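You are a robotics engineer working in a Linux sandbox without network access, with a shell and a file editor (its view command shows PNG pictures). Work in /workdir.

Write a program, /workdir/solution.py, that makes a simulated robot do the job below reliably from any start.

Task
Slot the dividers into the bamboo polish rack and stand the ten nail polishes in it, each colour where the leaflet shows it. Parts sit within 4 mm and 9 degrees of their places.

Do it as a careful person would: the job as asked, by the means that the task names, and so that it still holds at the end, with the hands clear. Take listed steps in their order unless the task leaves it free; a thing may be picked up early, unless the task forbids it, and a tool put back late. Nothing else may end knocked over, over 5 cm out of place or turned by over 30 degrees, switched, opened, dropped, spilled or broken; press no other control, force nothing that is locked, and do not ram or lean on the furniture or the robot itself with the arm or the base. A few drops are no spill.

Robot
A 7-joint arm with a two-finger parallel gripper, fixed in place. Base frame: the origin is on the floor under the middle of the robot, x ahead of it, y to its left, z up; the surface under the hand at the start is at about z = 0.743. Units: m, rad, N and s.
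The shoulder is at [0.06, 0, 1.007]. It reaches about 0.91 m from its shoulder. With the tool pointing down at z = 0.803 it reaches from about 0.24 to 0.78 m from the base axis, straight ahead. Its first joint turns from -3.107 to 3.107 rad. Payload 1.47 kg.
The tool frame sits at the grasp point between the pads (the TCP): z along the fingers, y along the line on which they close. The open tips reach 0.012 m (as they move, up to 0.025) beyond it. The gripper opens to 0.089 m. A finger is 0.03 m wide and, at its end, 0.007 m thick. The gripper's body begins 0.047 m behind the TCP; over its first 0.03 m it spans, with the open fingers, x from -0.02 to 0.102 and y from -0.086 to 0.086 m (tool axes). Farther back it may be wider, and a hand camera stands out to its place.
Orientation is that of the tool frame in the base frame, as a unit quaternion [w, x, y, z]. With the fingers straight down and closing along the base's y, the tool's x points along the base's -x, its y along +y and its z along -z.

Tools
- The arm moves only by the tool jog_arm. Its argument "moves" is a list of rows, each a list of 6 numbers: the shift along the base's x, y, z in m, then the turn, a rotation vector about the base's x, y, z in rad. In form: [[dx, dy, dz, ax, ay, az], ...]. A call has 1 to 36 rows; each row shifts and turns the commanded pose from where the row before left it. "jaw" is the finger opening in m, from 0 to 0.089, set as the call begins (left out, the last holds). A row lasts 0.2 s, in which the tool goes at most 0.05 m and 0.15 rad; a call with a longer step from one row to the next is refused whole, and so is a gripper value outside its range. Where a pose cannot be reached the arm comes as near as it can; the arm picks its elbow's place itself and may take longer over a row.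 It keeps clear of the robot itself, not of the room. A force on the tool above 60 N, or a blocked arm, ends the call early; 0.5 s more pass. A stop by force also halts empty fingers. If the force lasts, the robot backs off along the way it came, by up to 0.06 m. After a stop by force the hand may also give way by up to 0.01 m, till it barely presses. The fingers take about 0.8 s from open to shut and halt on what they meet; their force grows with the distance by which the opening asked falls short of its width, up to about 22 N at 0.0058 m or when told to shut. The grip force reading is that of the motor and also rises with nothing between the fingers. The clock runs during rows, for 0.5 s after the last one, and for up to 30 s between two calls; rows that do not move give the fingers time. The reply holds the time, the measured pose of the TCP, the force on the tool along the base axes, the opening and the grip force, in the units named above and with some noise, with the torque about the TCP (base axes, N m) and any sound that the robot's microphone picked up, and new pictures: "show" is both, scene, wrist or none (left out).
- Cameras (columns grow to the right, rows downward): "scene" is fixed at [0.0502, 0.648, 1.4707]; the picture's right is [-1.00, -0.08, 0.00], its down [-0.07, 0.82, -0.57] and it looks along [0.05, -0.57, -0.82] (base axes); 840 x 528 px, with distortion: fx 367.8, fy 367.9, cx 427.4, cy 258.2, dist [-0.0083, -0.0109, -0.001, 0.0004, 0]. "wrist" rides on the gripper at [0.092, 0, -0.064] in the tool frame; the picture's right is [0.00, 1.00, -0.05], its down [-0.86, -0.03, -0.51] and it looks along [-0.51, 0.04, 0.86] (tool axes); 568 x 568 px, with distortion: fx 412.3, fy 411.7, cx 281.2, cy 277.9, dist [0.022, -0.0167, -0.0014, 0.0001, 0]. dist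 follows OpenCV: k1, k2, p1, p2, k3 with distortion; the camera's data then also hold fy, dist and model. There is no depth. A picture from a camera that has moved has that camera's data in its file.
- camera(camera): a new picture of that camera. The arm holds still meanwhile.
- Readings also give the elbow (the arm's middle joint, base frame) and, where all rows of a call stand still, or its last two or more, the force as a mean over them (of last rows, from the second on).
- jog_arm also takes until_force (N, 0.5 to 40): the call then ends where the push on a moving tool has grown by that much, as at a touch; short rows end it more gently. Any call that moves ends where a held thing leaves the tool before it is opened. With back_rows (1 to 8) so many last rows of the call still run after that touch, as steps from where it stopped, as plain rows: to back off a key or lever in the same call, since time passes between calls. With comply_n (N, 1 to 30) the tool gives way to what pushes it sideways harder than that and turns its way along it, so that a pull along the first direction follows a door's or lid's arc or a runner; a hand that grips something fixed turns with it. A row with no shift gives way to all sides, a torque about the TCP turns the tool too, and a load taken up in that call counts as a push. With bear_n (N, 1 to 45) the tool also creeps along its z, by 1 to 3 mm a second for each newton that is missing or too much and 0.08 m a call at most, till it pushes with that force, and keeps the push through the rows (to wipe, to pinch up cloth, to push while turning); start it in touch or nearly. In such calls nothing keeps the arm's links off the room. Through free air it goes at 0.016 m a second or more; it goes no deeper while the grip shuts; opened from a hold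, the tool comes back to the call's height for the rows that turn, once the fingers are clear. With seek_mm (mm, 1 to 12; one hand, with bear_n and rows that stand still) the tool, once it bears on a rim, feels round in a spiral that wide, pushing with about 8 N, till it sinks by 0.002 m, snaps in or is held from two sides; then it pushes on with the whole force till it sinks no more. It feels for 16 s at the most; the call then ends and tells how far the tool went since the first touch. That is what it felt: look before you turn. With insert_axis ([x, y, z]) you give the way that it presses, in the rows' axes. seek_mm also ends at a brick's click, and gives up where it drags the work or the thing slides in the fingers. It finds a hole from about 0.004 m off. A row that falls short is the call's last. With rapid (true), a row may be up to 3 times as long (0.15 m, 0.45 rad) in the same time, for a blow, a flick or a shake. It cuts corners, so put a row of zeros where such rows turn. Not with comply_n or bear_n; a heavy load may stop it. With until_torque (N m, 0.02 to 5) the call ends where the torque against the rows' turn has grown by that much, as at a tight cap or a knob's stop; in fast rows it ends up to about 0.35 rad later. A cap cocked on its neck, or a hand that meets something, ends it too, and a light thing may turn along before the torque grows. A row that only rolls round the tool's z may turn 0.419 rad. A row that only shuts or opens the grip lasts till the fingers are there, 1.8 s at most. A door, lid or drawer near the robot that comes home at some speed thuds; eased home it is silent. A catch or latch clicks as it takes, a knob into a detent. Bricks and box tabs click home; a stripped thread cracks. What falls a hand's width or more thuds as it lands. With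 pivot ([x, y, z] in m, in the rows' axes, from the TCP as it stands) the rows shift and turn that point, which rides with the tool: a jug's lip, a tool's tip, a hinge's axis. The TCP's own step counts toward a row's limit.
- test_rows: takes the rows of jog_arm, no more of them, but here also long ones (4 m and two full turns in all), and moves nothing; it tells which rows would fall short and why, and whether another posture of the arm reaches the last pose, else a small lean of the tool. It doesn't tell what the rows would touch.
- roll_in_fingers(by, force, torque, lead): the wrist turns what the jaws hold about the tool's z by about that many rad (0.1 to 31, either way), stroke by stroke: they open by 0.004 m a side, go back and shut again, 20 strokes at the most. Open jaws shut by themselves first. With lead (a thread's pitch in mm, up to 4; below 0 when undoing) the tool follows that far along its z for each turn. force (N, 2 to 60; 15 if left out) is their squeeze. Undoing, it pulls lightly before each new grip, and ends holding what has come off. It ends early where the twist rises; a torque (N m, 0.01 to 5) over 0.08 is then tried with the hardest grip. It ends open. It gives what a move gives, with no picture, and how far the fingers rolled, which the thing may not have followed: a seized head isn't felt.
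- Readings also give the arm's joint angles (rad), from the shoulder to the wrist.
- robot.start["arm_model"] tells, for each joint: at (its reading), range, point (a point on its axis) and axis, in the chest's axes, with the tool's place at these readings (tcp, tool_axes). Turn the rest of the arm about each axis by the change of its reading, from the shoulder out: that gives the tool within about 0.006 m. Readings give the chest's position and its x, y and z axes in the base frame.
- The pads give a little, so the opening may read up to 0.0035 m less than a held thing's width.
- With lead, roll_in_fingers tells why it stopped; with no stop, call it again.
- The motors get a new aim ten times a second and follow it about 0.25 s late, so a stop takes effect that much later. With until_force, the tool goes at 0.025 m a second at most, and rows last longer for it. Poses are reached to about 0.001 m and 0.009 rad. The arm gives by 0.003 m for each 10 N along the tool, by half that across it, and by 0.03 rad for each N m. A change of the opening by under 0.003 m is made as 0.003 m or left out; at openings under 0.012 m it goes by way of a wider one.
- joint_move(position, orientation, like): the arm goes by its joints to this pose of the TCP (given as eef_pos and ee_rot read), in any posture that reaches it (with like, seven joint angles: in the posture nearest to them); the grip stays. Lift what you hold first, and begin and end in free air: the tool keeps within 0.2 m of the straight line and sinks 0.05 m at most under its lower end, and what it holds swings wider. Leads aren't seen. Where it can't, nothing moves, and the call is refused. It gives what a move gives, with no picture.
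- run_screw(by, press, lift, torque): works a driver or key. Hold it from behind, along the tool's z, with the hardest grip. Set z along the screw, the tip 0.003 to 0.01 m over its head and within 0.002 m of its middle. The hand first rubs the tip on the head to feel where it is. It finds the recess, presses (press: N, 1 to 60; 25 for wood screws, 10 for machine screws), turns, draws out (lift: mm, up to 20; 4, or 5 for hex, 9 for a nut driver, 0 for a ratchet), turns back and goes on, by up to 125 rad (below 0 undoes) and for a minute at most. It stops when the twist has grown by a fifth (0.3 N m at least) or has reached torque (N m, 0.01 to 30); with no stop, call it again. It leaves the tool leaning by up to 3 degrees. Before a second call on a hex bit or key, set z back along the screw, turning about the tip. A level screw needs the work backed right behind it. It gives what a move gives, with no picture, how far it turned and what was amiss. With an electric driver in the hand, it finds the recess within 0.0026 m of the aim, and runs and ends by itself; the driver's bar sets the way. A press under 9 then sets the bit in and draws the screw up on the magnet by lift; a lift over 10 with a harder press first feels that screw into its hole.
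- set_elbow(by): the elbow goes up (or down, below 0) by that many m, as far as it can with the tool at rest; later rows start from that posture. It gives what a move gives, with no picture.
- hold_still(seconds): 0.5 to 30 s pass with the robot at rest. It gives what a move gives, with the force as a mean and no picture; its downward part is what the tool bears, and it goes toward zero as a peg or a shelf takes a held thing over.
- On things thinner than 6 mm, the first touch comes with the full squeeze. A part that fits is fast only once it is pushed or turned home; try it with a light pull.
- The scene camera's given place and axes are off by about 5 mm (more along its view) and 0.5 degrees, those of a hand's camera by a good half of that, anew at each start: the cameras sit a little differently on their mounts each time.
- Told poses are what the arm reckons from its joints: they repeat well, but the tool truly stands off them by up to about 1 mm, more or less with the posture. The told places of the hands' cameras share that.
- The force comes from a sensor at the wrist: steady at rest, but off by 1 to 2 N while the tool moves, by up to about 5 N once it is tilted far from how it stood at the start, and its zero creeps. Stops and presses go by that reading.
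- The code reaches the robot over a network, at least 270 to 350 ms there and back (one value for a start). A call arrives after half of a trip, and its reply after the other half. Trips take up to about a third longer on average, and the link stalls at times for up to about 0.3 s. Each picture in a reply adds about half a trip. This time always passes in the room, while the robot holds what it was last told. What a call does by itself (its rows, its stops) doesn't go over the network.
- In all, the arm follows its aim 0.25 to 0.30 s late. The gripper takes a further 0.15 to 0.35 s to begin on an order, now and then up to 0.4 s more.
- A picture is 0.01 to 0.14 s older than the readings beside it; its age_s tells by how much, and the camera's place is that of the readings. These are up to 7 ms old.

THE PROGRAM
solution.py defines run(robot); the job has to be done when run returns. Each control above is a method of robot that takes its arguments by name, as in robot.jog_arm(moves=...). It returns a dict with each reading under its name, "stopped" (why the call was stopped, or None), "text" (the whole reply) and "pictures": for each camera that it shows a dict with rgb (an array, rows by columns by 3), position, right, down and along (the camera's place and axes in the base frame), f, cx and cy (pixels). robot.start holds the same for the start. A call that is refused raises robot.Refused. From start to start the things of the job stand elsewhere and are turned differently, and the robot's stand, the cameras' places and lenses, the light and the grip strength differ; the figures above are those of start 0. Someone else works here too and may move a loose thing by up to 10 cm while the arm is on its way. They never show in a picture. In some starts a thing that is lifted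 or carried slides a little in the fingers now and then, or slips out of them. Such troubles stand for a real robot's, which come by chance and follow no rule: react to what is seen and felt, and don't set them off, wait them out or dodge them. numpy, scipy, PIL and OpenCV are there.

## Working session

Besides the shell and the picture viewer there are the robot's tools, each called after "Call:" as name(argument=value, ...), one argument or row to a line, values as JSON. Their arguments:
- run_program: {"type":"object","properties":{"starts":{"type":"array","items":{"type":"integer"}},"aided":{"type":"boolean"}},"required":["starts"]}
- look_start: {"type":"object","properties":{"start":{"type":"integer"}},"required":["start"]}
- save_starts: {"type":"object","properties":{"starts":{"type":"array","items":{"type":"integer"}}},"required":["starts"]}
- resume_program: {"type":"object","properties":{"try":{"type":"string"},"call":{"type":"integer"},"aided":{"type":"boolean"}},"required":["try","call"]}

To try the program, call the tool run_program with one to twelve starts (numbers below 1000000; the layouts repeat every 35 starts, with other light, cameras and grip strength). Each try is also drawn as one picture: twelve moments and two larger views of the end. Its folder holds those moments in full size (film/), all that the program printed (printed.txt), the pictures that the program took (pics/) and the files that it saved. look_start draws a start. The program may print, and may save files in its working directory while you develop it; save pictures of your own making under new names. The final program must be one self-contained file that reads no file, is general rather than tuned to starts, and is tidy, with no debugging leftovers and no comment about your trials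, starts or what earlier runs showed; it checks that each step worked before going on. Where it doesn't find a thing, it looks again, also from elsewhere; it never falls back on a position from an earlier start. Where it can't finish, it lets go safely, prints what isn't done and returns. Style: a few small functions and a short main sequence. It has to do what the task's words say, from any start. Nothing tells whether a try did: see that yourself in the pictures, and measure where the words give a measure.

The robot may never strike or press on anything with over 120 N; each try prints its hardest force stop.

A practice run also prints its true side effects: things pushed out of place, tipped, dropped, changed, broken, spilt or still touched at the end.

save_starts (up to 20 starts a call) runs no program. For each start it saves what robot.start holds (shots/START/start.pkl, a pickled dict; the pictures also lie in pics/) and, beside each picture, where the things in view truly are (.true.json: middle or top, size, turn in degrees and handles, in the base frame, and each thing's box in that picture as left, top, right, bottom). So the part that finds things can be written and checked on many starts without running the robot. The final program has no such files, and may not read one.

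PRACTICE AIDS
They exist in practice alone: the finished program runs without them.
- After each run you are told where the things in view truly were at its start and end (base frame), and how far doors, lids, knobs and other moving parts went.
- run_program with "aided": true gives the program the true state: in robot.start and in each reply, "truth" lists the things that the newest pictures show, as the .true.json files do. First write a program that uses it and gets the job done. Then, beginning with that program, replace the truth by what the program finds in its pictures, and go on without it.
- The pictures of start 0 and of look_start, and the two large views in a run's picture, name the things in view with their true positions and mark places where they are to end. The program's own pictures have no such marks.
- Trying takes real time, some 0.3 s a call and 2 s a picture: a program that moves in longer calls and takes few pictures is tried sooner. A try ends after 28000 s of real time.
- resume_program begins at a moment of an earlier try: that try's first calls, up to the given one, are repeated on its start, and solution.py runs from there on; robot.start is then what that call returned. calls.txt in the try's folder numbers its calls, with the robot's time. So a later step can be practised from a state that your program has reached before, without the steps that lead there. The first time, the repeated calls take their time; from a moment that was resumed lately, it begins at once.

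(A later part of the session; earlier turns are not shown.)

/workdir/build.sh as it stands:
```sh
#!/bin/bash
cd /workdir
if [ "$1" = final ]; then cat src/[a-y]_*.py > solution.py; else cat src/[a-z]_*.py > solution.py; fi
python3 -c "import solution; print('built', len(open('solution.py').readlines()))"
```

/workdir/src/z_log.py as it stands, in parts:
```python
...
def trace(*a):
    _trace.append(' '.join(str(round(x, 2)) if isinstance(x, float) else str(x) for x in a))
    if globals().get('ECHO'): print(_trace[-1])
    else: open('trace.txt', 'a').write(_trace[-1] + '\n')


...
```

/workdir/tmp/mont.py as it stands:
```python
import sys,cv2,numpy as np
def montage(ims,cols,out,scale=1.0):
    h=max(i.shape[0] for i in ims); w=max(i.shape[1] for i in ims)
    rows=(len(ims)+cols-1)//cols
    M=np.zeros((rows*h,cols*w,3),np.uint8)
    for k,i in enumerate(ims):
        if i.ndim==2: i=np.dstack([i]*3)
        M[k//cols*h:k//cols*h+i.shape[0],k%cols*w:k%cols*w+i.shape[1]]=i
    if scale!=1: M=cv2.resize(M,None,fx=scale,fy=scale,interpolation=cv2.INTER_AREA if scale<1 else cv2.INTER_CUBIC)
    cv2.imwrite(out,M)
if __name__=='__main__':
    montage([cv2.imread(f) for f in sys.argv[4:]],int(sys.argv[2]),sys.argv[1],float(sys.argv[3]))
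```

```bash
cd /workdir && cat src/g_job.py src/z_log.py dev.py tmp/t9.py
```

```text
# ---------------------------------------------------------------- looking

RACK_SHIFTS = (0.004, 0.004, 0, 0, 0, 0.03, 0)


def look_round(arm, rack):
    """Pictures of the rack from its four sides."""
    middle = rack[:3, 3] + Z * RACK_TOP
    sides = sorted(wrapped(heading(rack[:3, 0]) - azimuth(middle) + degrees(0, 360, 90)))
    return [arm.look_at(middle + 0.04 * level(azimuth(middle) + side), 0.25, np.clip(side, -2.5, 2.5)) for side in sides]


def look_over(arm, scene, shift):
    """Pictures of the whole work place, in a near and a far row."""
    turns = np.linspace(-0.8, 0.8, 6) + shift
    near = [arm.look_at(around(0.48 + shift / 4, scene.facing + turn, scene.table), 0.38, shift, 0.4) for turn in 1.1 * turns]
    return near + [arm.look_at(around(0.72 + shift / 4, scene.facing + turn, scene.table), 0.39, shift, 0.55) for turn in turns[::-1]]


def find_rack(arm):
    """The rough pose of the rack."""
    stances = [stance for scale in (0.94, 0.98, 1.02, 1.06) for stance in turned(30, np.pi, scale)]
    first = azimuth(arm.tool[:3, 3]) / 2
    for radius, turn in itertools.product((0.58, 0.46, 0.7), sorted(degrees(-80, 81, 20), key=abs)):
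        if abs(first + turn) < 1.3:
            view = arm.look_at(around(radius, first + turn, TABLE), 0.39, lean=0.5)
            for score, rack in search(RACK_SKETCH, stances, [view], sector(TABLE, 0.3, 0.85, first + turn, 0.35), (0.01, 0.01, 0, 0, 0, 0.1, 0.05), 10):
                if score > SEEN:
                    return rack
    raise Trouble("the rack is not to be seen")


def measure_rack(arm, rack):
    """The scene with the rack's exact pose and size, its label in front; this also corrects the camera's mount."""
    def model(x, view):
        return nudged(rack, x[:3], Z * x[3], 1 + x[4]), view.camera @ pose(x[5:8], x[8:])
    middle, facing = rack[:3, 3], azimuth(rack[:3, 3])
    views = [arm.look_at(middle + 0.12 * level(facing + turn), 0.39, lean=lean) for turn, lean in ((1.6, 0.5), (0, 0.75), (-1.6, 0.5))]
    views += look_round(arm, rack)
    x = fit(RACK, views, model, [0.01] * 3 + [0.05, 0.03] + [0.003] * 3 + [0.005] * 3, (14, 12, 10, 8, 6, 4, 3, 2, 1.5, 1, 1))
    scene = Scene(model(x, views[0])[0])
    arm.mount[:] = arm.mount @ pose(x[5:8], x[8:])
    if min(agreement(RACK, scene.rack, group) for group in (views[:3], views[3:5], views[5:])) < 0.5:
        arm.mount[:] = np.eye(4)
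        raise Trouble("the pictures of the rack do not agree")
    scene.rack = max((scene.rack @ turn for turn in turned(2, 2 * np.pi, 1)), key=lambda way: scene.label_signs(way, views))
    arm.safe_height = scene.table + 0.135
    return scene


def read_leaflet(arm, scene):
    views = []
    for radius, turns in ((0.88, (0.1, -0.1, -0.25)), (0.98, (-0.4, -0.15, 0.0, 0.3)), (0.78, (0.5, 0.2, -0.05, -0.55))):
        views += [arm.look_at(around(radius, scene.facing + turn, scene.table + PLAN_HEIGHT), 0.4, 2.2, 0.35) for turn in turns]
        scene.read_leaflet(views)
        if scene.wanted is not None:
            return
    raise Trouble("the leaflet cannot be read")


def follow_rack(scene, views):
    """Bring the rack's pose up to date; False if the views do not show it."""
    others = scene.obstacles()[1:]
    rack = refit(RACK, scene.rack, views, RACK_SHIFTS, others=others)
    if agreement(RACK, rack, views, others) < 0.45:
        stances = [nudged(pose(-scene.rack[:3, 3]) @ scene.rack, turn=Z * turn) for turn in degrees(-60, 61, 4)]
        tiles = scene.rack[:3, 3] + box(*[TILE * np.arange(-1.5, 2)] * 2, [0])
        found = search(RACK_SKETCH, stances, views, tiles, ON_ITS_SUPPORT, 10)
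        if not found or found[0][0] < 0.4:
            return False
        scene.move_rack(found[0][1])
        rack = refit(RACK, scene.rack, views, RACK_SHIFTS, others=scene.obstacles()[1:])
    scene.move_rack(rack)
    return agreement(RACK, rack, views, scene.obstacles()[1:]) >= 0.45


def take_stock(arm, scene):
    """See afresh what sits in the rack and where all else is."""
    scene.things = [thing for thing in scene.things if thing.seat is not None or thing.shape is LEAFLET]
    views = look_round(arm, scene.rack)
    if not follow_rack(scene, views) and not follow_rack(scene, look_over(arm, scene, 0)):
        raise Trouble("the rack is not where it was")
    for number in range(len(SEATS)):
        scene.check_seat(number, views)
    for shift in (0, 0.16, -0.16) if scene.open_seats() else ():
        views += look_over(arm, scene, shift)
        if scene.find_parts(views):
            break
    scene.assign_goals()


# ---------------------------------------------------------------- handling

def hover(arm, tool, height, first):
    """Go to this height over the pose, and take a picture."""
    goal = within_reach(nudged(tool, way_out(tool) * height))
    arm.travel(goal) if first else arm.jog(goal)
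    return arm.look()


def pick(arm, scene, part, grip):
    """Take the part, seeing on the way down that it is still there."""
    arm.jaw(grip.opening)
    views, others = [], scene.obstacles(part)
    for height in (0.11, 0.04):
        views.append(hover(arm, rigid(part.pose) @ grip.tool, height, not views))
        part.pose = refit(part.shape, part.pose, views, (0.003, 0.003, 0, 0, 0, 0.05, 0), (5, 3, 2, 1.5, 1), others)
        if agreement(part.shape, part.pose, views[-1:], others) < 0.4:
            raise Trouble("a part is not where it was")
    tool = rigid(part.pose) @ grip.tool
    arm.jog(nudged(tool, way_out(tool) * 0.035))
    if arm.feel(tool, 5.0) > 0.004:
        raise Trouble("the fingers met something")
    arm.jaw(0)
    if not grip.width - 0.0025 < arm.gap < grip.width + 0.003:
        arm.jaw(grip.opening)
        raise Trouble("the fingers did not close on the part")
    held = np.linalg.inv(grip.settled) @ pose(scale=scene.scale)
    arm.load, arm.taken_at = apply(held, part.shape.corners), tool
    scene.things.remove(part)
    arm.jog(nudged(tool, Z * 0.02), step=0.005)
    return held


def seen_in_hand(view, held):
    """The pose of a held bottle in the tool's frame, after what it may have slid."""
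    def fitted(start):
        def model(x, _):
            return view.tool @ pose(x[:3], Y * x[3]) @ start @ pose(turn=Z * x[4]), view.camera
        return model(fit(BOTTLE, [view], model, (0.001, 0.001, 0.002, 0.02, 0.1), (8, 5, 3, 2, 1.5)), view)[0]
    poses = [fitted(held @ pose(-Z * slide, Z * turn)) for slide in (0, 0.004, 0.008) for turn in (0, -0.15, 0.15)]
    best = max(poses, key=lambda place: agreement(BOTTLE, place, [view]))
    return np.linalg.inv(view.tool) @ best if agreement(BOTTLE, best, [view]) > 0.5 else held


def let_go(arm, opening):
    arm.load = None
    arm.jaw(opening)
    arm.jog(nudged(arm.tool, way_out(arm.tool) * 0.03), step=0.008)
    arm.rise()


def set_aside(arm, scene, bottle, move):
    held = pick(arm, scene, bottle, move.grip)
    held = seen_in_hand(hover(arm, move.goal @ np.linalg.inv(held), 0.03, True), held)
    tool = move.goal @ np.linalg.inv(held)
    arm.jog(nudged(tool, Z * 0.015))
    if arm.feel(nudged(tool, -Z * 0.005), 3.0) > 0.012:
        raise Trouble("the spot for a bottle is not free")
    let_go(arm, move.grip.opening)
    bottle.pose, bottle.seat = move.goal, None
    scene.things.append(bottle)


def insert(arm, scene, part, move):
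    """Carry the part to its seat and ease it in, trying a little beside it where it meets an edge."""
    seat = np.linalg.inv(scene.rack) @ move.goal
    held = pick(arm, scene, part, move.grip)
    clear = DIVIDER_TOP * scene.scale + 0.012
    for k, (height, aside) in enumerate([(0.13, None)] + [(clear, mm / 1000) for mm in (0, 1, -1, 2, -2, 3, -3, 4.5, -4.5)]):
        view = hover(arm, scene.rack @ seat @ np.linalg.inv(held), height, k == 0)
        held = seen_in_hand(view, held) if part.shape is BOTTLE else held
        view.cover(part.shape.solids, arm.tool @ held, 8)
        if not follow_rack(scene, [view]):
            raise Trouble("the rack is not where it was")
        if aside is not None:
            tool = scene.rack @ seat @ pose(X * aside) @ np.linalg.inv(held)
            arm.jog(nudged(tool, Z * (clear - 0.003)))
            if arm.feel(nudged(tool, -Z * 0.002)) < 0.019:
                let_go(arm, move.grip.opening)
                part.pose, part.seat = scene.rack @ seat, part.goal
                scene.things.append(part)
                return
    raise Trouble(f"{SEATS[part.goal].name} does not go in")


def make_room(arm, scene, part):
    """Move the part, or else the bottle nearest to it, to a spot where it is easier to take."""
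    for bottle in sorted(scene.loose(BOTTLE) + [part] * (part.shape is BOTTLE), key=lambda near: np.linalg.norm((near.pose - part.pose)[:3, 3]))[:4]:
        move = move_aside(scene, bottle)
        if move.grip:
            return set_aside(arm, scene, bottle, move)
    raise Trouble(f"there is no safe grip for {SEATS[part.goal].name}")


def next_step(arm, scene):
    """Seat one part of the leaflet's first unfinished step, or prepare for that."""
    first = SEATS[scene.open_seats()[0]]
    parts = [thing for thing in scene.things if thing.goal not in (None, thing.seat) and SEATS[thing.goal].step == first.step]
    strays = [bottle for bottle in scene.all(BOTTLE) if bottle.seat not in (None, bottle.goal)]
    if not parts:
        raise Trouble(f"{first.name} is not to be seen")
    for part in [] if strays else parts:
        move = move_to_seat(scene, part)
        if move.grip:
            return insert(arm, scene, part, move)
    return make_room(arm, scene, (strays + parts)[0])


def back_off(arm):
    """Put what the hand holds back where it was taken from, and lift the hand clear."""
    with contextlib.suppress(Trouble):
        if arm.load is not None:
            arm.travel(nudged(arm.taken_at, Z * 0.03))
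            arm.feel(arm.taken_at)
    with contextlib.suppress(Trouble):
        if arm.load is not None:
            arm.feel(nudged(arm.tool, -Z * 0.1))
            let_go(arm, min(OPEN, arm.gap + 0.012))
        arm.rise()


def run(robot):
    arm, scene, trouble = Arm(robot), None, "it did not hold"
    for _ in range(8):
        try:
            scene = scene or measure_rack(arm, find_rack(arm))
            if scene.wanted is None:
                read_leaflet(arm, scene)
            take_stock(arm, scene)
            if not scene.open_seats():
                print("The dividers and the ten polishes sit in the rack as the leaflet shows them.")
                return
            for _ in range(3 * len(SEATS)):
                if scene.open_seats():
                    next_step(arm, scene)
        except (Trouble, robot.Refused) as error:
            trouble = error
            back_off(arm)
    print(f"Not done ({trouble}):", ", ".join(SEATS[k].name for k in scene.open_seats()) if scene else "everything")


import json as _json, time as _time, pickle as _pickle, traceback as _tb
np.set_printoptions(suppress=True, linewidth=200, precision=2)
_trace = []


def trace(*a):
    _trace.append(' '.join(str(round(x, 2)) if isinstance(x, float) else str(x) for x in a))
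    if globals().get('ECHO'): print(_trace[-1])
    else: open('trace.txt', 'a').write(_trace[-1] + '\n')


class Logged:
    def __init__(self, robot):
        self._r, self.start, self.Refused, self.log, self.last = robot, robot.start, robot.Refused, [], robot.start

    def __getattr__(self, name):
        def call(**k):
            try:
                r = getattr(self._r, name)(**k)
            except self.Refused as e:
                self.log.append(dict(call=name, refused=str(e), pic=False)); trace('   REFUSED', len(self.log), name, e, np.array(k.get('like', [])))
                raise
            self.last = {**self.last, **r}
            self.log.append(dict({a: b for a, b in r.items() if a not in ('pictures', 'text')}, call=name, args={a: b for a, b in k.items() if a != 'moves'}, rows=len(k.get('moves', [])), pic=bool(r['pictures'])))
            extra = [a for a in r if a not in self.start and a not in ('taken', "joints allow a turn about the tool's z of", 'call', 'args', 'rows', 'pic', 'truth') and 'mean' not in a and 'stopped' not in a]
            if (r['stopped'] and 'as much as was asked' not in r['stopped']) or extra: trace('   !', len(self.log), name, r['stopped'], {a: r[a] for a in extra})
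            return r
        return call


def _wrap():
    g = globals()
    def hook(name, before=None, after=None, owner=None):
        f = getattr(owner, name) if owner else g[name]
        def w(*a, **k):
            if before: before(*a, **k)
            r = f(*a, **k)
            if after: after(r, *a, **k)
            return r
        setattr(owner, name, w) if owner else g.__setitem__(name, w)
    def kind(s): return [k for k, v in g.items() if v is s][0][:5]
    def desc(arm, scene, part, move):
        t, e = rigid(part.pose) @ move.grip.tool, rigid(move.goal) @ move.grip.settled
        return 'goal', part.goal, part.pose[:2, 3], 'cost', float(move.cost), 'w %.0f lean %.0f>%.0f' % (move.grip.width * 1000, *np.degrees(np.arccos(np.clip([-t[2, 2], -e[2, 2]], -1, 1)))), 'up', int(stands(part.pose)), int(stands(move.goal))
    hook('insert', lambda *a: trace(len(LOG.log), 'INSERT', *desc(*a)))
    hook('set_aside', lambda *a: trace(len(LOG.log), 'ASIDE', *desc(*a)))
    hook('take_stock', lambda *a: trace(len(LOG.log), 'STOCK'), lambda r, arm, sc: trace(len(LOG.log), ' stock:', *['%s%s%s' % (kind(t.shape)[:2], '' if t.goal is None else t.goal, '' if t.seat is None else '@%d' % t.seat) + ('' if stands(t.pose) else '_') for t in sc.things]))
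    hook('measure_rack', None, lambda sc, arm, r: trace(len(LOG.log), 'RACK', sc.rack[:3, 3] * 1000, np.degrees(heading(sc.rack[:3, 0])), 'scale %.3f' % sc.scale, 'mount', arm.mount[:3, 3] * 1000))
    hook('label_signs', None, lambda r, *a: trace('  label %.3f' % r), Scene)
    hook('__init__', lambda s, *a: trace(len(LOG.log), 'TROUBLE', *a), None, Trouble)
    hook('feel', None, lambda r, arm, *a: trace('  feel %.1f' % (r * 1000), LOG.last['ft_force']), Arm)
    hook('seen_in_hand', None, lambda r, v, h: trace('  hand', apply(r - h, BOTTLE.middle) * 1000, np.degrees(turn_between(h, r))))
    hook('move_rack', lambda sc, r: trace('  rack', (r - sc.rack)[:2, 3] * 1000) if np.linalg.norm((r - sc.rack)[:2, 3]) > .0015 else None, None, Scene)
    def ag(r, shape, *a):
        who = _tb.extract_stack(limit=3)[0].name
        if who in ('pick', 'check_seat', 'follow_rack'): trace('  ag', who, kind(shape), float(r))
    hook('agreement', None, ag)
    hook('search', None, lambda r, shape, *a, **k: trace('  search', kind(shape), *['%.0f' % (100 * s) for s, p in _distinct(r, shape)[:12]]))


def _distinct(found, shape):
    out = []
    for s, p in found:
        if all(np.linalg.norm(apply(p - q, shape.middle)) > .02 for _, q in out): out.append((s, p))
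    return out


_run = run


def run(robot):
    global LOG
    LOG = Logged(robot); _wrap(); t0 = _time.process_time()
    try:
        _run(LOG)
    finally:
        trace('cpu', _time.process_time() - t0)
        if not globals().get('ECHO'):
            _json.dump(dict(start={a: b for a, b in robot.start.items() if a not in ('pictures', 'text')}, log=LOG.log), open('calls.json', 'w'))
import os
os.environ['OMP_NUM_THREADS']=os.environ['OPENBLAS_NUM_THREADS']='1'
import glob,json,cv2,sys,numpy as np,time,pickle,os
sys.path.insert(0,'/workdir/tmp')
from mont import montage
np.set_printoptions(suppress=True,linewidth=200,precision=3)
for _f in sorted(glob.glob('/workdir/src/[a-y]_*.py')): exec(compile(open(_f).read(),_f,'exec'),globals())
DIRS=sorted(glob.glob('/workdir/runs/00[789]_*'))
DIRS=[d for d in DIRS if os.path.exists(d+'/log.json')]
def load(d,cal=True):
    L=json.load(open(d+'/log.json')); f=sorted(glob.glob(d+'/pics/*wrist.png'))[1:]
    mount=np.eye(4); V=[]; rack=None
    if cal and os.path.exists(d.replace('runs/','tmp/cal_')+'.pkl'): mount,rack=pickle.load(open(d.replace('runs/','tmp/cal_')+'.pkl','rb'))
    for p,l in zip(f,L['log']):
        pic=json.load(open(p[:-3]+'json')); pic['rgb']=cv2.imread(p)[:,:,::-1]
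        q=l['rot']; v=View(pic,pose(l['pos'],Rotation.from_quat(q[1:]+q[:1]).as_rotvec()),l['gap'],mount); v.tag=l['tag']; v.q=l['q']; V.append(v)
    return V,L['start'],mount,rack
def true_pose(t,s):
    c=np.array(t['centre'],float); c[2]-=t['size'][2]/2
    return pose(c,Z*np.radians(t['yaw']),s)
def draw(v,items,zoom=3,crop=True,pad=25,others=(),size=None):
    px=[v.outline(s,p,others)[1] for s,p in items]; al=np.vstack(px)
    lo,hi=np.array([0,0]),np.array(v.rgb.shape[1::-1])
    if crop and len(al):
        c=(al.min(0)+al.max(0))/2; h=(al.max(0)-al.min(0))/2+pad
        if size: h[:]=h.max()
        lo=np.maximum(c-h,0).astype(int); hi=np.minimum(c+h,hi).astype(int)
    if size: zoom=size/(hi-lo).max()
    im=cv2.resize(v.rgb[lo[1]:hi[1],lo[0]:hi[0],::-1],None,fx=zoom,fy=zoom,interpolation=cv2.INTER_CUBIC)
    for p in al: cv2.circle(im,tuple(np.round(((p-lo+.5)*zoom-.5)*16).astype(int).tolist()),14,(255,255,0),-1,cv2.LINE_AA,4)
    return im
os.system('rm -f /workdir/tmp/m.jpg')
def tiles(z,lo,hi,az=0,half=1.4):
    g=box(np.arange(-.4,1.2,TILE),np.arange(-1.1,1.1,TILE),[z]); d=g-SHOULDER; r=np.hypot(d[:,0],d[:,1])
    return g[(r>lo)&(r<hi)&(abs(wrapped(heading(d.T)-az))<half)]
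def pol(p): return '%.2f/%.0f'%(np.hypot(p[0]-.06,p[1]),np.degrees(azimuth(p)))
def pics(d):
    f=sorted(glob.glob(d+'/pics/*wrist*.png'),key=lambda p:(int(os.path.basename(p).split('_')[0]),len(p),p))
    return f
def pic(p):
    q=json.load(open(p[:-3]+'json')); q['rgb']=cv2.imread(p)[:,:,::-1]; return q
def toolof(l): q=l['ee_rot']; return pose(l['eef_pos'],Rotation.from_quat(q[1:]+q[:1]).as_rotvec())
exec(open('/workdir/dev.py').read())
def set_aside(arm,sc,b,m): note('A',b,m); b.pose,b.seat=m.goal,None
def insert(arm,sc,p,m): note('',p,m); p.pose,p.seat=m.goal,p.goal
def note(k,p,m):
    t,e=rigid(p.pose)@m.grip.tool,rigid(m.goal)@m.grip.settled
    out.append('%s%d:%.1f'%(k,p.goal,m.cost)+('(w%.0f %.0f>%.0f %s)'%(m.grip.width*1e3,*np.degrees(np.arccos(np.clip([-t[2,2],-e[2,2]],-1,1))),'^' if stands(m.goal) else '_') if k or m.cost>3 else ''))
for d in DIRS[int(sys.argv[1])::2]:
    f=d.replace('runs/','tmp/sc_')+'.pkl'
    names={k:v for k,v in globals().items() if isinstance(v,Shape)}
    if not os.path.exists(f):
        V,T,m,R=load(d); vs=[v for v in V if v.tag in('find','A','B','leaf','rack')]
        sc=Scene(R); sc.read_leaflet(vs); print(sc.find_parts(vs),end=' '); sc.assign_goals()
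        pickle.dump((R,sc.known.points,[([k for k in names if names[k] is t.shape][0],t.pose,t.goal) for t in sc.things]),open(f,'wb'))
    R,kn,th=pickle.load(open(f,'rb')); sc=Scene(R); sc.known=ConvexHull(kn)
    for k,p,g in th: sc.things.append(Thing(names[k],p)); sc.things[-1].goal=g
    out=[d[-7:]]; t0=time.time()
    try:
        for _ in range(30):
            if sc.open_seats(): next_step(None,sc)
    except Trouble as e: out.append(str(e))
    print(*out,'t%.0f'%(time.time()-t0),flush=True)
```

```bash
cd /workdir && ./build.sh
```

```text
built 1167
```

Call:
run_program(
  starts=[140,141,148,171],
)

```text
start 140: the program ran to its end; ended at 946 s after 534 calls; force stops 0; side effects: none; picture: runs/012_start140/film.png
truly, at the start (base frame, m): bamboo polish rack middle [0.52, 0.317, 0.759], turned -103.0 degrees; long divider middle [0.709, 0.193, 0.764], turned 137.0 degrees; short divider middle [0.332, 0.559, 0.764], turned 142.0 degrees; short divider middle [0.362, 0.597, 0.764], turned 142.0 degrees; short divider middle [0.415, 0.493, 0.764], turned 142.0 degrees; short divider middle [0.445, 0.531, 0.764], turned 142.0 degrees; purple nail polish middle [0.682, 0.1, 0.795], turned -47.0 degrees; black nail polish middle [0.537, 0.065, 0.781], turned -158.0 degrees; pink nail polish middle [0.738, 0.0, 0.781], turned -88.0 degrees; blue nail polish middle [0.617, 0.192, 0.795], turned -173.0 degrees; teal nail polish middle [0.305, 0.379, 0.795], turned 3.0 degrees; red nail polish middle [0.221, 0.483, 0.795], turned -47.0 degrees; green nail polish middle [0.741, 0.257, 0.781], turned -101.0 degrees; orange nail polish middle [0.267, 0.51, 0.795], turned -177.0 degrees; yellow nail polish middle [0.263,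 0.431, 0.795], turned 118.0 degrees; white nail polish middle [0.356, 0.436, 0.795], turned 4.0 degrees
truly, at the end (base frame, m): bamboo polish rack middle [0.52, 0.317, 0.759], turned -103.0 degrees; long divider middle [0.521, 0.317, 0.77], turned -103.0 degrees; short divider middle [0.517, 0.3, 0.77], turned -13.0 degrees; short divider middle [0.525, 0.334, 0.77], turned 167.0 degrees; short divider middle [0.509, 0.265, 0.77], turned -13.0 degrees; short divider middle [0.533, 0.369, 0.77], turned -13.0 degrees; purple nail polish middle [0.555, 0.382, 0.79], turned -103.0 degrees; black nail polish middle [0.547, 0.348, 0.79], turned -104.0 degrees; pink nail polish middle [0.538, 0.314, 0.79], turned -103.0 degrees; blue nail polish middle [0.53, 0.279, 0.79], turned -104.0 degrees; teal nail polish middle [0.523, 0.244, 0.79], turned -13.0 degrees; red nail polish middle [0.52, 0.391, 0.79], turned -13.0 degrees; green nail polish middle [0.511, 0.356, 0.79], turned -13.0 degrees; orange nail polish middle [0.504, 0.322, 0.79], turned 167.0 degrees; yellow nail polish middle [0.496, 0.287, 0.79], turned 167.0 degrees; white nail polish middle [0.489, 0.253, 0.79], turned -13.0 degrees
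The dividers and the ten polishes sit in the rack as the leaflet shows them.

start 141: the program ran to its end; ended at 962 s after 572 calls; force stops 0; side effects: none; picture: runs/012_start141/film.png
truly, at the start (base frame, m): bamboo polish rack middle [0.47, 0.328, 0.755], turned -49.0 degrees; long divider middle [0.704, 0.231, 0.76], turned 138.0 degrees; short divider middle [0.299, 0.571, 0.76], turned 127.0 degrees; short divider middle [0.339, 0.601, 0.76], turned 127.0 degrees; short divider middle [0.364, 0.484, 0.76], turned 127.0 degrees; short divider middle [0.404, 0.513, 0.76], turned 127.0 degrees; purple nail polish middle [0.172, 0.505, 0.792], turned 40.0 degrees; yellow nail polish middle [0.611, 0.198, 0.792], turned 56.0 degrees; black nail polish middle [0.584, 0.041, 0.777], turned -93.0 degrees; orange nail polish middle [0.745, 0.257, 0.792], turned 14.0 degrees; teal nail polish middle [0.348, 0.427, 0.792], turned 100.0 degrees; green nail polish middle [0.249, 0.373, 0.792], turned 4.0 degrees; blue nail polish middle [0.532, 0.082, 0.777], turned 45.0 degrees; red nail polish middle [0.221, 0.455, 0.792], turned -158.0 degrees; pink nail polish middle [0.74, 0.017, 0.777], turned 59.0 degrees; white nail polish middle [0.269, 0.474, 0.792], turned -64.0 degrees
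truly, at the end (base frame, m): bamboo polish rack middle [0.47, 0.328, 0.755], turned -49.0 degrees; long divider middle [0.702, 0.233, 0.765], turned 138.0 degrees; short divider middle [0.299, 0.571, 0.76], turned 127.0 degrees; short divider middle [0.339, 0.601, 0.76], turned 127.0 degrees; short divider middle [0.364, 0.484, 0.76], turned 127.0 degrees; short divider middle [0.404, 0.513, 0.76], turned 127.0 degrees; purple nail polish middle [0.172, 0.505, 0.792], turned 40.0 degrees; yellow nail polish middle [0.612, 0.199, 0.792], turned 56.0 degrees; black nail polish middle [0.584, 0.041, 0.777], turned -93.0 degrees; orange nail polish middle [0.748, 0.258, 0.792], turned 15.0 degrees; teal nail polish middle [0.348, 0.427, 0.792], turned 100.0 degrees; green nail polish middle [0.249, 0.373, 0.792], turned 4.0 degrees; blue nail polish middle [0.532, 0.082, 0.777], turned 45.0 degrees; red nail polish middle [0.221, 0.455, 0.792], turned -158.0 degrees; pink nail polish middle [0.74, 0.017, 0.777], turned 59.0 degrees; white nail polish middle [0.269, 0.474, 0.792], turned -64.0 degrees
Not done (the fingers met something): the long divider, short divider 1, short divider 2, short divider 3, short divider 4, polish 1 of the back row, polish 2 of the back row, polish 3 of the back row, polish 4 of the back row, polish 5 of the back row, polish 1 of the front row, polish 2 of the front row, polish 3 of the front row, polish 4 of the front row, polish 5 of the front row

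start 148: the program ran to its end; ended at 1675 s after 1064 calls; force stops 0; side effects: none; picture: runs/012_start148/film.png
truly, at the start (base frame, m): bamboo polish rack middle [0.644, -0.229, 0.757], turned -87.0 degrees; long divider middle [0.695, -0.51, 0.762], turned 74.0 degrees; short divider middle [0.63, 0.086, 0.762], turned 100.0 degrees; short divider middle [0.68, 0.096, 0.762], turned 100.0 degrees; short divider middle [0.65, -0.025, 0.762], turned 100.0 degrees; short divider middle [0.7, -0.015, 0.762], turned 100.0 degrees; black nail polish middle [0.581, 0.041, 0.795], turned 168.0 degrees; pink nail polish middle [0.509, -0.543, 0.795], turned -21.0 degrees; purple nail polish middle [0.589, -0.592, 0.795], turned -27.0 degrees; red nail polish middle [0.527, -0.086, 0.795], turned 77.0 degrees; green nail polish middle [0.483, 0.005, 0.795], turned -120.0 degrees; teal nail polish middle [0.562, -0.416, 0.795], turned -100.0 degrees; yellow nail polish middle [0.533, -0.488, 0.795], turned 124.0 degrees; blue nail polish middle [0.582, -0.052, 0.795], turned -56.0 degrees; orange nail polish middle [0.493, 0.065, 0.795], turned 135.0 degrees; white nail polish middle [0.745, -0.461, 0.795], turned -126.0 degrees
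truly, at the end (base frame, m): bamboo polish rack middle [0.644, -0.232, 0.757], turned -87.0 degrees; long divider middle [0.685, -0.508, 0.756], turned 74.0 degrees; short divider middle [0.644, -0.213, 0.771], turned -177.0 degrees; short divider middle [0.634, -0.182, 0.751], turned 102.0 degrees; short divider middle [0.642, -0.176, 0.771], turned -177.0 degrees; short divider middle [0.699, -0.015, 0.762], turned 100.0 degrees; black nail polish middle [0.581, 0.041, 0.795], turned 168.0 degrees; pink nail polish middle [0.526, -0.536, 0.795], turned -20.0 degrees; purple nail polish middle [0.609, -0.583, 0.795], turned -25.0 degrees; red nail polish middle [0.526, -0.086, 0.795], turned 77.0 degrees; green nail polish middle [0.482, 0.004, 0.795], turned -120.0 degrees; teal nail polish middle [0.572, -0.408, 0.795], turned -98.0 degrees; yellow nail polish middle [0.548, -0.481, 0.795], turned 125.0 degrees; blue nail polish middle [0.581, -0.052, 0.795], turned -55.0 degrees; orange nail polish middle [0.492, 0.064, 0.795], turned 135.0 degrees; white nail polish middle [0.772, -0.444, 0.795], turned -137.0 degrees
Not done (the long divider is not to be seen): the long divider, short divider 3, short divider 4, polish 1 of the back row, polish 2 of the back row, polish 3 of the back row, polish 4 of the back row, polish 5 of the back row, polish 1 of the front row, polish 2 of the front row, polish 3 of the front row, polish 4 of the front row, polish 5 of the front row

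start 171: the program ran to its end; ended at 958 s after 558 calls; force stops 0; side effects: none; picture: runs/012_start171/film.png
truly, at the start (base frame, m): bamboo polish rack middle [0.529, 0.195, 0.759], turned -55.0 degrees; long divider middle [0.763, 0.111, 0.764], turned 144.0 degrees; short divider middle [0.361, 0.449, 0.764], turned 134.0 degrees; short divider middle [0.396, 0.483, 0.764], turned 134.0 degrees; short divider middle [0.435, 0.372, 0.764], turned 134.0 degrees; short divider middle [0.47, 0.405, 0.764], turned 134.0 degrees; yellow nail polish middle [0.33, 0.372, 0.795], turned 78.0 degrees; blue nail polish middle [0.814, 0.024, 0.795], turned 134.0 degrees; teal nail polish middle [0.424, 0.199, 0.757], turned 128.0 degrees; orange nail polish middle [0.68, 0.062, 0.795], turned 7.0 degrees; green nail polish middle [0.57, -0.034, 0.757], turned -134.0 degrees; red nail polish middle [0.252, 0.359, 0.795], turned 127.0 degrees; pink nail polish middle [0.691, -0.119, 0.78], turned -73.0 degrees; black nail polish middle [0.661, -0.102, 0.757], turned 59.0 degrees; purple nail polish middle [0.289, 0.315, 0.795], turned 139.0 degrees; white nail polish middle [0.602, 0.382, 0.757], turned -145.0 degrees
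truly, at the end (base frame, m): bamboo polish rack middle [0.529, 0.195, 0.759], turned -55.0 degrees; long divider middle [0.529, 0.195, 0.77], turned 125.0 degrees; short divider middle [0.539, 0.181, 0.77], turned 36.0 degrees; short divider middle [0.56, 0.152, 0.77], turned -144.0 degrees; short divider middle [0.498, 0.239, 0.77], turned 36.0 degrees; short divider middle [0.519, 0.21, 0.77], turned 36.0 degrees; yellow nail polish middle [0.502, 0.263, 0.79], turned 36.0 degrees; blue nail polish middle [0.523, 0.236, 0.79], turned -144.0 degrees; teal nail polish middle [0.544, 0.206, 0.79], turned -144.0 degrees; orange nail polish middle [0.565, 0.177, 0.79], turned 37.0 degrees; green nail polish middle [0.585, 0.148, 0.79], turned -144.0 degrees; red nail polish middle [0.474, 0.243, 0.79], turned 125.0 degrees; pink nail polish middle [0.494, 0.214, 0.79], turned -54.0 degrees; black nail polish middle [0.515, 0.185, 0.79], turned 36.0 degrees; purple nail polish middle [0.536, 0.156, 0.79], turned 127.0 degrees; white nail polish middle [0.555, 0.128, 0.79], turned 35.0 degrees
The dividers and the ten polishes sit in the rack as the leaflet shows them.
```

```bash
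cd /workdir && ls runs/012_start140; cat runs/012_start140/trace.txt | cut -c1-160 | head -120; echo ------; head -70 runs/012_start141/trace.txt | cut -c1-160 | grep -v 'check_seat'
```

```text
calls.json
calls.txt
film
film.png
pics
printed.txt
solution.py
trace.txt
  search RACK_ 25 24 21 20 19 19
  search RACK_ 45 39 37 37 37 35 27
  search RACK_ 78 45 42 35 33
  label -0.021
  label 0.021
30 RACK [521.07 317.19 741.9 ] -103.46 scale 0.969 mount [-1.98 -1.65  1.53]
  search PLAN 85 72 70 65 65 58
39 STOCK
  ag follow_rack RACK 0.82
  ag follow_rack RACK 0.82
  ag check_seat LONG_ 0.14
  ag check_seat SHORT 0.22
  ag check_seat SHORT 0.2
  ag check_seat SHORT 0.19
  ag check_seat SHORT 0.21
  ag check_seat BOTTL 0.22
  ag check_seat BOTTL 0.17
  ag check_seat BOTTL 0.18
  ag check_seat BOTTL 0.21
  ag check_seat BOTTL 0.31
  ag check_seat BOTTL 0.27
  ag check_seat BOTTL 0.21
  ag check_seat BOTTL 0.19
  ag check_seat BOTTL 0.21
  ag check_seat BOTTL 0.23
  search TRAY 84 76 53 48 47 43 40 39 36
  search LONG_ 82 72 67 60 60 59 56 52 50 49 48
  search SHORT 89 89 85 84 64 59 50 49 48 46 40 37
  search BOTTL 92 90 87 87 86 85 83 82 75 50 46 41
  search BOTTL 38 38 37 36 35 34 32 26 23 21 0
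  search BOTTL 36 32 32 32 30 25 21 20 19 19 0 0
  search BOTTL 58 43 34 33 31 29 28 26 23
  search BOTTL 32 31 29 29 28 28 27 23 23 22
  search BOTTL 32 30 30 26 26 24 22 21 18
  search BOTTL 57 37 33 33 33 31 28 27 22 18
  search BOTTL 36 35 33 31 29 28 27 27 22 20 20
  search BOTTL 31 25 25 25 24 23 23 21 20 20 19 19
159  stock: LE_ TR TR LO0 SH1 SH2 SH3 SH4 BO14 BO12 BO7 BO13 BO11 BO8 BO5 BO10 BO6
159 INSERT goal 0 [0.71 0.19] cost 0.24 w 3 lean 0>0 up 1 1
  ag pick LONG_ 0.91
  ag pick LONG_ 0.87
  feel 0.6 [0.1, -0.3, 0.2]
  ag follow_rack RACK 0.86
  ag follow_rack RACK 0.86
  ag follow_rack RACK 0.84
  ag follow_rack RACK 0.84
  feel 2.2 [-0.6, -0.4, 0.5]
180 INSERT goal 1 [0.45 0.53] cost 0.89 w 3 lean 10>10 up 1 1
  ag pick SHORT 0.85
  ag pick SHORT 0.85
  feel 1.0 [-0.3, -0.1, 0.1]
  ag follow_rack RACK 0.83
  ag follow_rack RACK 0.83
  ag follow_rack RACK 0.77
  ag follow_rack RACK 0.77
  feel 2.9 [0.0, -0.3, 0.1]
201 INSERT goal 2 [0.36 0.6 ] cost 0.99 w 3 lean 10>10 up 1 1
  ag pick SHORT 0.82
  ag pick SHORT 0.82
  feel 0.6 [0.4, -0.3, 0.1]
  ag follow_rack RACK 0.8
  ag follow_rack RACK 0.8
  ag follow_rack RACK 0.75
  ag follow_rack RACK 0.75
  feel 2.2 [0.1, -0.3, 0.2]
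222 INSERT goal 3 [0.33 0.56] cost 0.95 w 3 lean 10>10 up 1 1
  ag pick SHORT 0.84
  ag pick SHORT 0.83
  feel 1.2 [-0.5, -0.2, 0.3]
  ag follow_rack RACK 0.82
  ag follow_rack RACK 0.82
  ag follow_rack RACK 0.74
  ag follow_rack RACK 0.74
  feel 1.7 [0.4, -0.3, 0.7]
243 INSERT goal 4 [0.42 0.49] cost 0.84 w 3 lean 10>10 up 1 1
  ag pick SHORT 0.87
  ag pick SHORT 0.85
  feel 0.2 [-0.5, -0.4, 0.5]
  ag follow_rack RACK 0.81
  ag follow_rack RACK 0.81
  ag follow_rack RACK 0.73
  ag follow_rack RACK 0.73
  feel 2.2 [-0.1, -0.2, 0.2]
264 INSERT goal 7 [0.74 0.  ] cost 0.26 w 14 lean 0>0 up 1 1
  ag pick BOTTL 0.82
  ag pick BOTTL 0.78
  feel 0.6 [0.2, -0.5, 0.4]
  hand [-0.31 -0.16 -0.33] [-0.    0.06 -0.64]
  ag follow_rack RACK 0.83
  ag follow_rack RACK 0.83
  hand [-0.1   0.16 -0.22] [ 0.   -0.25 -0.18]
  ag follow_rack RACK 0.85
  ag follow_rack RACK 0.85
  feel 2.2 [-0.2, -0.5, 0.6]
285 INSERT goal 8 [0.62 0.19] cost 0.08 w 14 lean 0>0 up 1 1
  ag pick BOTTL 0.79
  ag pick BOTTL 0.73
  feel 0.3 [-0.1, -0.2, 0.3]
  hand [0.01 0.52 0.28] [-0.01  0.21 -2.81]
  ag follow_rack RACK 0.87
  ag follow_rack RACK 0.89
  hand [-0.3  -0.42  0.06] [ 0.   -0.09  0.26]
  ag follow_rack RACK 0.81
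  ag follow_rack RACK 0.81
  feel 1.8 [-0.3, -0.6, 3.3]
306 INSERT goal 5 [0.68 0.1 ] cost 0.17 w 14 lean 0>0 up 1 1
  ag pick BOTTL 0.84
  ag pick BOTTL 0.77
  feel 1.0 [-0.1, -0.5, 0.1]
  hand [-1.42  0.06  0.72] [-0.    0.38 -0.65]
  ag follow_rack RACK 0.78
  ag follow_rack RACK 0.78
  hand [-0.    0.21 -0.35] [0.01 0.32 0.67]
  ag follow_rack RACK 0.74
  ag follow_rack RACK 0.74
  feel 2.2 [-0.2, -0.6, 0.6]
327 INSERT goal 6 [0.54 0.07] cost 0.03 w 14 lean 0>0 up 1 1
  ag pick BOTTL 0.76
  ag pick BOTTL 0.72
  feel 1.0 [-0.3, -0.5, 0.1]
------
  search RACK_ 27 26 26 26 21
  search RACK_ 37 35 34 30 26 24 24 22
  search RACK_ 76 51 46 36 33
  label -0.021
  label 0.014
30 RACK [470.95 328.13 737.87] -49.25 scale 0.991 mount [ 2.96  0.72 -0.65]
  search PLAN 85 72 69 68 67 65 59 41
39 STOCK
  ag follow_rack RACK 0.85
  ag follow_rack RACK 0.85
  search TRAY 86 85 52 52 50 47 46 45 35 32
  search LONG_ 84 74 67 61 60 58 54 50 47 46 46 31
  search SHORT 86 86 85 84 63 60 60 56 53 49 45 41
  search BOTTL 87 87 87 86 85 85 85 84 83 80 58 49
87  stock: LE_ TR TR LO0 SH1 SH2 SH3 SH4 BO13 BO14 BO12 BO6 BO5 BO10 BO9 BO8 BO11 BO7
87 INSERT goal 0 [0.7  0.23] cost 1.01 w 3 lean 0>0 up 1 1
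  ag pick LONG_ 0.86
  ag pick LONG_ 0.78
  feel 0.6 [0.0, 0.2, 0.2]
   ! 98 jog_arm stopped in row 5: the held thing left the tool; the commanded pose is now the measured one {}
98 TROUBLE a part slipped out of the fingers
99 STOCK
  ag follow_rack RACK 0.83
  ag follow_rack RACK 0.83
  search TRAY 88 82 56 51 50 48 43 37 31 27
  search LONG_ 64 62 60 58 57 54 51 49 49 48 40 37
  search SHORT 83 83 70 59 59 57 56 51 51 44 42 40
  search BOTTL 89 88 87 87 85 85 85 85 84 79 58 43
  search SHORT 60 60 56 39 38 36 32 32 29 22
  search SHORT 61 59 48 38 38 35 35 29 21 8
219  stock: LE_ TR TR LO0 SH1 SH2 SH3 BO14 BO13 BO12 BO6 BO9 BO5 BO11 BO10 BO8 BO7
219 INSERT goal 0 [0.37 0.56] cost 0.55 w 3 lean 0>0 up 1 1
  ag pick LONG_ 0.8
  ag pick LONG_ 0.74
  feel 0.8 [-0.8, 0.3, -0.6]
229 TROUBLE the fingers did not close on the part
230 STOCK
  ag follow_rack RACK 0.84
  ag follow_rack RACK 0.84
```

View /workdir/runs/012_start140/film.png

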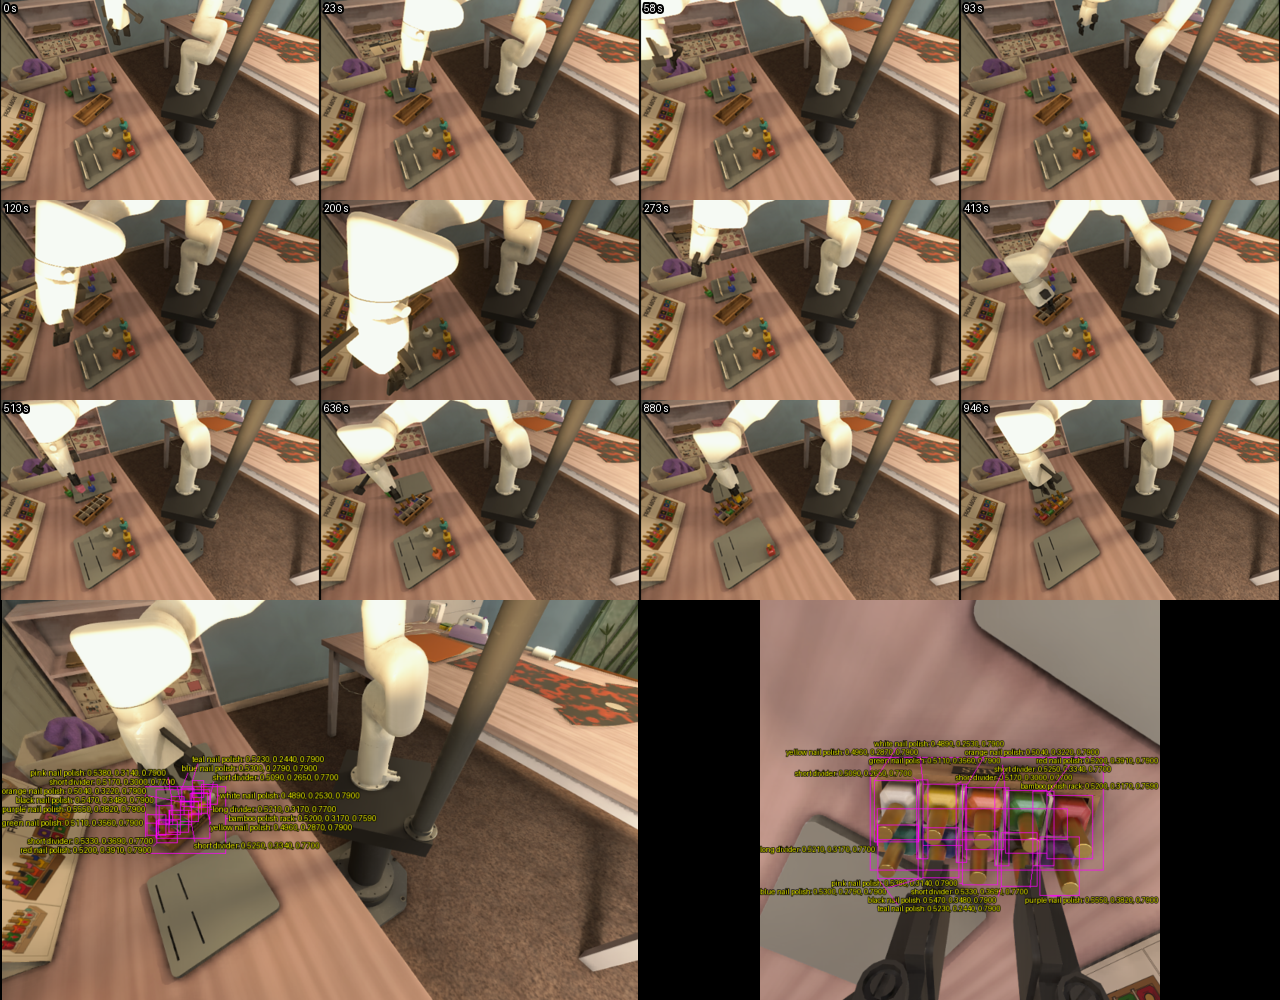

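```bash
cd /workdir && cat > tr.sh <<'E'
#!/bin/bash
# condensed trace
grep -v -E '^  (ag|search|label|hand|rack|feel)' $1/trace.txt | cut -c1-170
E
chmod +x tr.sh; ./tr.sh runs/012_start148 | head -60; echo; ./tr.sh runs/012_start171; echo;  ./tr.sh runs/012_start140 | tail -12; grep -A22 'INSERT goal 0' runs/012_start148/trace.txt | head -60
```

```text
24 RACK [ 643.84 -229.05  738.77] -87.08 scale 1.024 mount [1.18 0.88 0.93]
33 STOCK
81  stock: LE_ TR TR LO0 SH1 SH2 SH3 SH4 BO14 BO8 BO6 BO10 BO12 BO11 BO7 BO13 BO9 BO5
81 INSERT goal 0 [ 0.69 -0.51] cost 7.44 w 3 lean 32>30 up 1 1
131 TROUBLE the long divider does not go in
139 STOCK
259  stock: LE_ TR TR LO0 SH1 SH2 BO14 BO8 BO7 BO6 BO13 BO10 BO11 BO12 BO9 BO5
259 INSERT goal 0 [0.69 0.04] cost 0.51 w 3 lean 0>0 up 1 1
269 TROUBLE the fingers did not close on the part
270 STOCK
390  stock: LE_ TR TR LO0 SH1 SH2 BO14 BO7 BO8 BO13 BO10 BO6 BO11 BO9 BO12 BO5
390 INSERT goal 0 [0.69 0.04] cost 0.51 w 3 lean 0>0 up 1 1
400 TROUBLE the fingers did not close on the part
401 STOCK
521  stock: LE_ TR TR LO0 SH1 SH2 BO14 BO8 BO6 BO13 BO10 BO7 BO11 BO9 BO12 BO5
521 INSERT goal 0 [0.69 0.04] cost 0.51 w 3 lean 0>0 up 1 1
542 INSERT goal 1 [ 0.65 -0.02] cost 0.73 w 3 lean 10>10 up 1 1
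563 INSERT goal 2 [0.63 0.09] cost 0.8 w 3 lean 10>10 up 1 1
584 TROUBLE short divider 3 is not to be seen
584 STOCK
704  stock: LE_ SH2@2 TR TR SH1 BO14 BO8 BO7 BO6 BO10 BO13 BO11 BO9 BO12 BO5
704 TROUBLE the long divider is not to be seen
704 STOCK
824  stock: LE_ SH1@1 SH2@2 TR TR SH3 BO14 BO10 BO8 BO6 BO7 BO13 BO11 BO9 BO12 BO5
824 TROUBLE the long divider is not to be seen
824 STOCK
944  stock: LE_ SH2@2 TR TR SH1 BO14 BO8 BO10 BO7 BO6 BO13 BO11 BO9 BO12 BO5
944 TROUBLE the long divider is not to be seen
944 STOCK
1064  stock: LE_ SH1@1 SH2@2 TR TR SH3 BO14 BO8 BO7 BO13 BO10 BO6 BO11 BO9 BO12 BO5
1064 TROUBLE the long divider is not to be seen
cpu 192.74

24 RACK [529.08 195.86 742.3 ] -54.66 scale 0.972 mount [-0.71  0.07  7.11]
33 STOCK
81  stock: LE_ TR TR LO0 SH1 SH2 SH3 SH4 BO5 BO13 BO6 BO8 BO10 BO11 BO14_ BO7_ BO9_ BO12_
81 INSERT goal 0 [0.76 0.11] cost 0.8 w 3 lean 10>10 up 1 1
102 INSERT goal 1 [0.43 0.37] cost 0.77 w 3 lean 10>10 up 1 1
123 INSERT goal 2 [0.47 0.41] cost 0.79 w 3 lean 10>10 up 1 1
144 INSERT goal 3 [0.36 0.45] cost 0.82 w 3 lean 10>10 up 1 1
165 INSERT goal 4 [0.4  0.48] cost 0.89 w 3 lean 10>10 up 1 1
186 INSERT goal 5 [0.33 0.37] cost 0.01 w 14 lean 0>0 up 1 1
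207 INSERT goal 6 [0.81 0.02] cost 1.01 w 14 lean 20>20 up 1 1
228 INSERT goal 8 [0.68 0.06] cost 0.01 w 14 lean 0>0 up 1 1
249 ASIDE goal 7 [0.4  0.23] cost 2.36 w 14 lean 40>50 up 0 1
268 INSERT goal 7 [0.39 0.35] cost 0.13 w 14 lean 0>0 up 1 1
289 ASIDE goal 9 [ 0.6  -0.01] cost 1.96 w 14 lean 30>60 up 0 1
308 INSERT goal 9 [0.63 0.04] cost 0.08 w 14 lean 0>0 up 1 1
329 INSERT goal 13 [0.29 0.32] cost 0.01 w 14 lean 0>0 up 1 1
350 INSERT goal 10 [0.25 0.36] cost 0.02 w 14 lean 0>0 up 1 1
371 INSERT goal 11 [ 0.69 -0.12] cost 1.36 w 14 lean 0>0 up 1 1
392 ASIDE goal 14 [0.57 0.37] cost 2.91 w 30 lean 10>10 up 0 0
411 ASIDE goal 12 [ 0.68 -0.07] cost 2.85 w 14 lean 30>60 up 0 1
417 TROUBLE a part is not where it was
418 STOCK
466  stock: LE_ LO0@0 SH1@1 SH2@2 SH3@3 SH4@4 BO5@5 BO6@6 BO7@7 BO8@8 BO9@9 BO10@10 BO11@11 BO13@13 TR TR BO14_ BO12_
466 ASIDE goal 14 [0.64 0.08] cost 1.82 w 14 lean 30>60 up 0 1
485 INSERT goal 14 [0.44 0.4 ] cost 1.09 w 14 lean 0>0 up 1 1
506 ASIDE goal 12 [ 0.61 -0.03] cost 1.85 w 14 lean 30>60 up 0 1
525 INSERT goal 12 [0.63 0.04] cost 1.1 w 14 lean 0>0 up 1 1
546 STOCK
558  stock: LE_ LO0@0 SH1@1 SH2@2 SH3@3 SH4@4 BO5@5 BO6@6 BO7@7 BO8@8 BO9@9 BO10@10 BO11@11 BO12@12 BO13@13 BO14@14
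cpu 69.55

348 TROUBLE polish 5 of the back row is not to be seen
348 STOCK
396  stock: LE_ LO0@0 SH1@1 SH2@2 SH3@3 SH4@4 BO5@5 BO6@6 BO7@7 BO8@8 TR TR BO14 BO12 BO11 BO13 BO10 BO9
396 INSERT goal 9 [0.3  0.38] cost 0.02 w 14 lean 0>0 up 1 1
417 INSERT goal 14 [0.36 0.44] cost 0.04 w 14 lean 0>0 up 1 1
438 INSERT goal 12 [0.27 0.51] cost 0.09 w 14 lean 0>0 up 1 1
459 INSERT goal 11 [0.74 0.26] cost 1.59 w 14 lean 10>10 up 1 1
480 INSERT goal 13 [0.26 0.43] cost 1.13 w 14 lean 0>0 up 1 1
501 INSERT goal 10 [0.22 0.48] cost 0.68 w 14 lean 0>0 up 1 1
522 STOCK
534  stock: LE_ LO0@0 SH1@1 SH2@2 SH3@3 SH4@4 BO5@5 BO6@6 BO7@7 BO8@8 BO9@9 BO10@10 BO11@11 BO12@12 BO13@13 BO14@14
cpu 119.27
81 INSERT goal 0 [ 0.69 -0.51] cost 7.44 w 3 lean 32>30 up 1 1
  ag pick LONG_ 0.81
  ag pick LONG_ 0.75
  feel 1.1 [-0.5, 0.1, 0.0]
  ag follow_rack RACK 0.82
  ag follow_rack RACK 0.82
  ag follow_rack RACK 0.77
  ag follow_rack RACK 0.77
  feel 24.6 [-0.3, 0.2, 2.1]
  ag follow_rack RACK 0.77
  ag follow_rack RACK 0.77
  feel 24.8 [0.0, 0.0, 0.7]
  ag follow_rack RACK 0.78
  ag follow_rack RACK 0.78
  feel 21.7 [-0.7, 0.2, 0.7]
  ag follow_rack RACK 0.76
  ag follow_rack RACK 0.76
  feel 24.6 [-0.4, -0.3, 0.2]
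  ag follow_rack RACK 0.77
  ag follow_rack RACK 0.77
  feel 22.0 [0.0, 0.2, 0.5]
  ag follow_rack RACK 0.77
  ag follow_rack RACK 0.77
--
259 INSERT goal 0 [0.69 0.04] cost 0.51 w 3 lean 0>0 up 1 1
  ag pick LONG_ 0.76
  ag pick LONG_ 0.71
  feel 1.3 [-0.1, -0.2, 0.1]
269 TROUBLE the fingers did not close on the part
270 STOCK
  ag follow_rack RACK 0.79
  ag follow_rack RACK 0.79
  ag check_seat LONG_ 0.19
  ag check_seat SHORT 0.21
  ag check_seat SHORT 0.24
  ag check_seat SHORT 0.2
  ag check_seat SHORT 0.2
  ag check_seat BOTTL 0.26
  ag check_seat BOTTL 0.2
  ag check_seat BOTTL 0.2
  ag check_seat BOTTL 0.17
  ag check_seat BOTTL 0.23
  ag check_seat BOTTL 0.27
  ag check_seat BOTTL 0.2
  ag check_seat BOTTL 0.21
  ag check_seat BOTTL 0.18
  ag check_seat BOTTL 0.24
--
390 INSERT goal 0 [0.69 0.04] cost 0.51 w 3 lean 0>0 up 1 1
  ag pick LONG_ 0.77
  ag pick LONG_ 0.69
  feel 0.4 [-0.1, 0.3, 0.1]
400 TROUBLE the fingers did not close on the part
401 STOCK
  ag follow_rack RACK 0.78
  ag follow_rack RACK 0.78
  ag check_seat LONG_ 0.19
  ag check_seat SHORT 0.23
  ag check_seat SHORT 0.24
  ag check_seat SHORT 0.21
```

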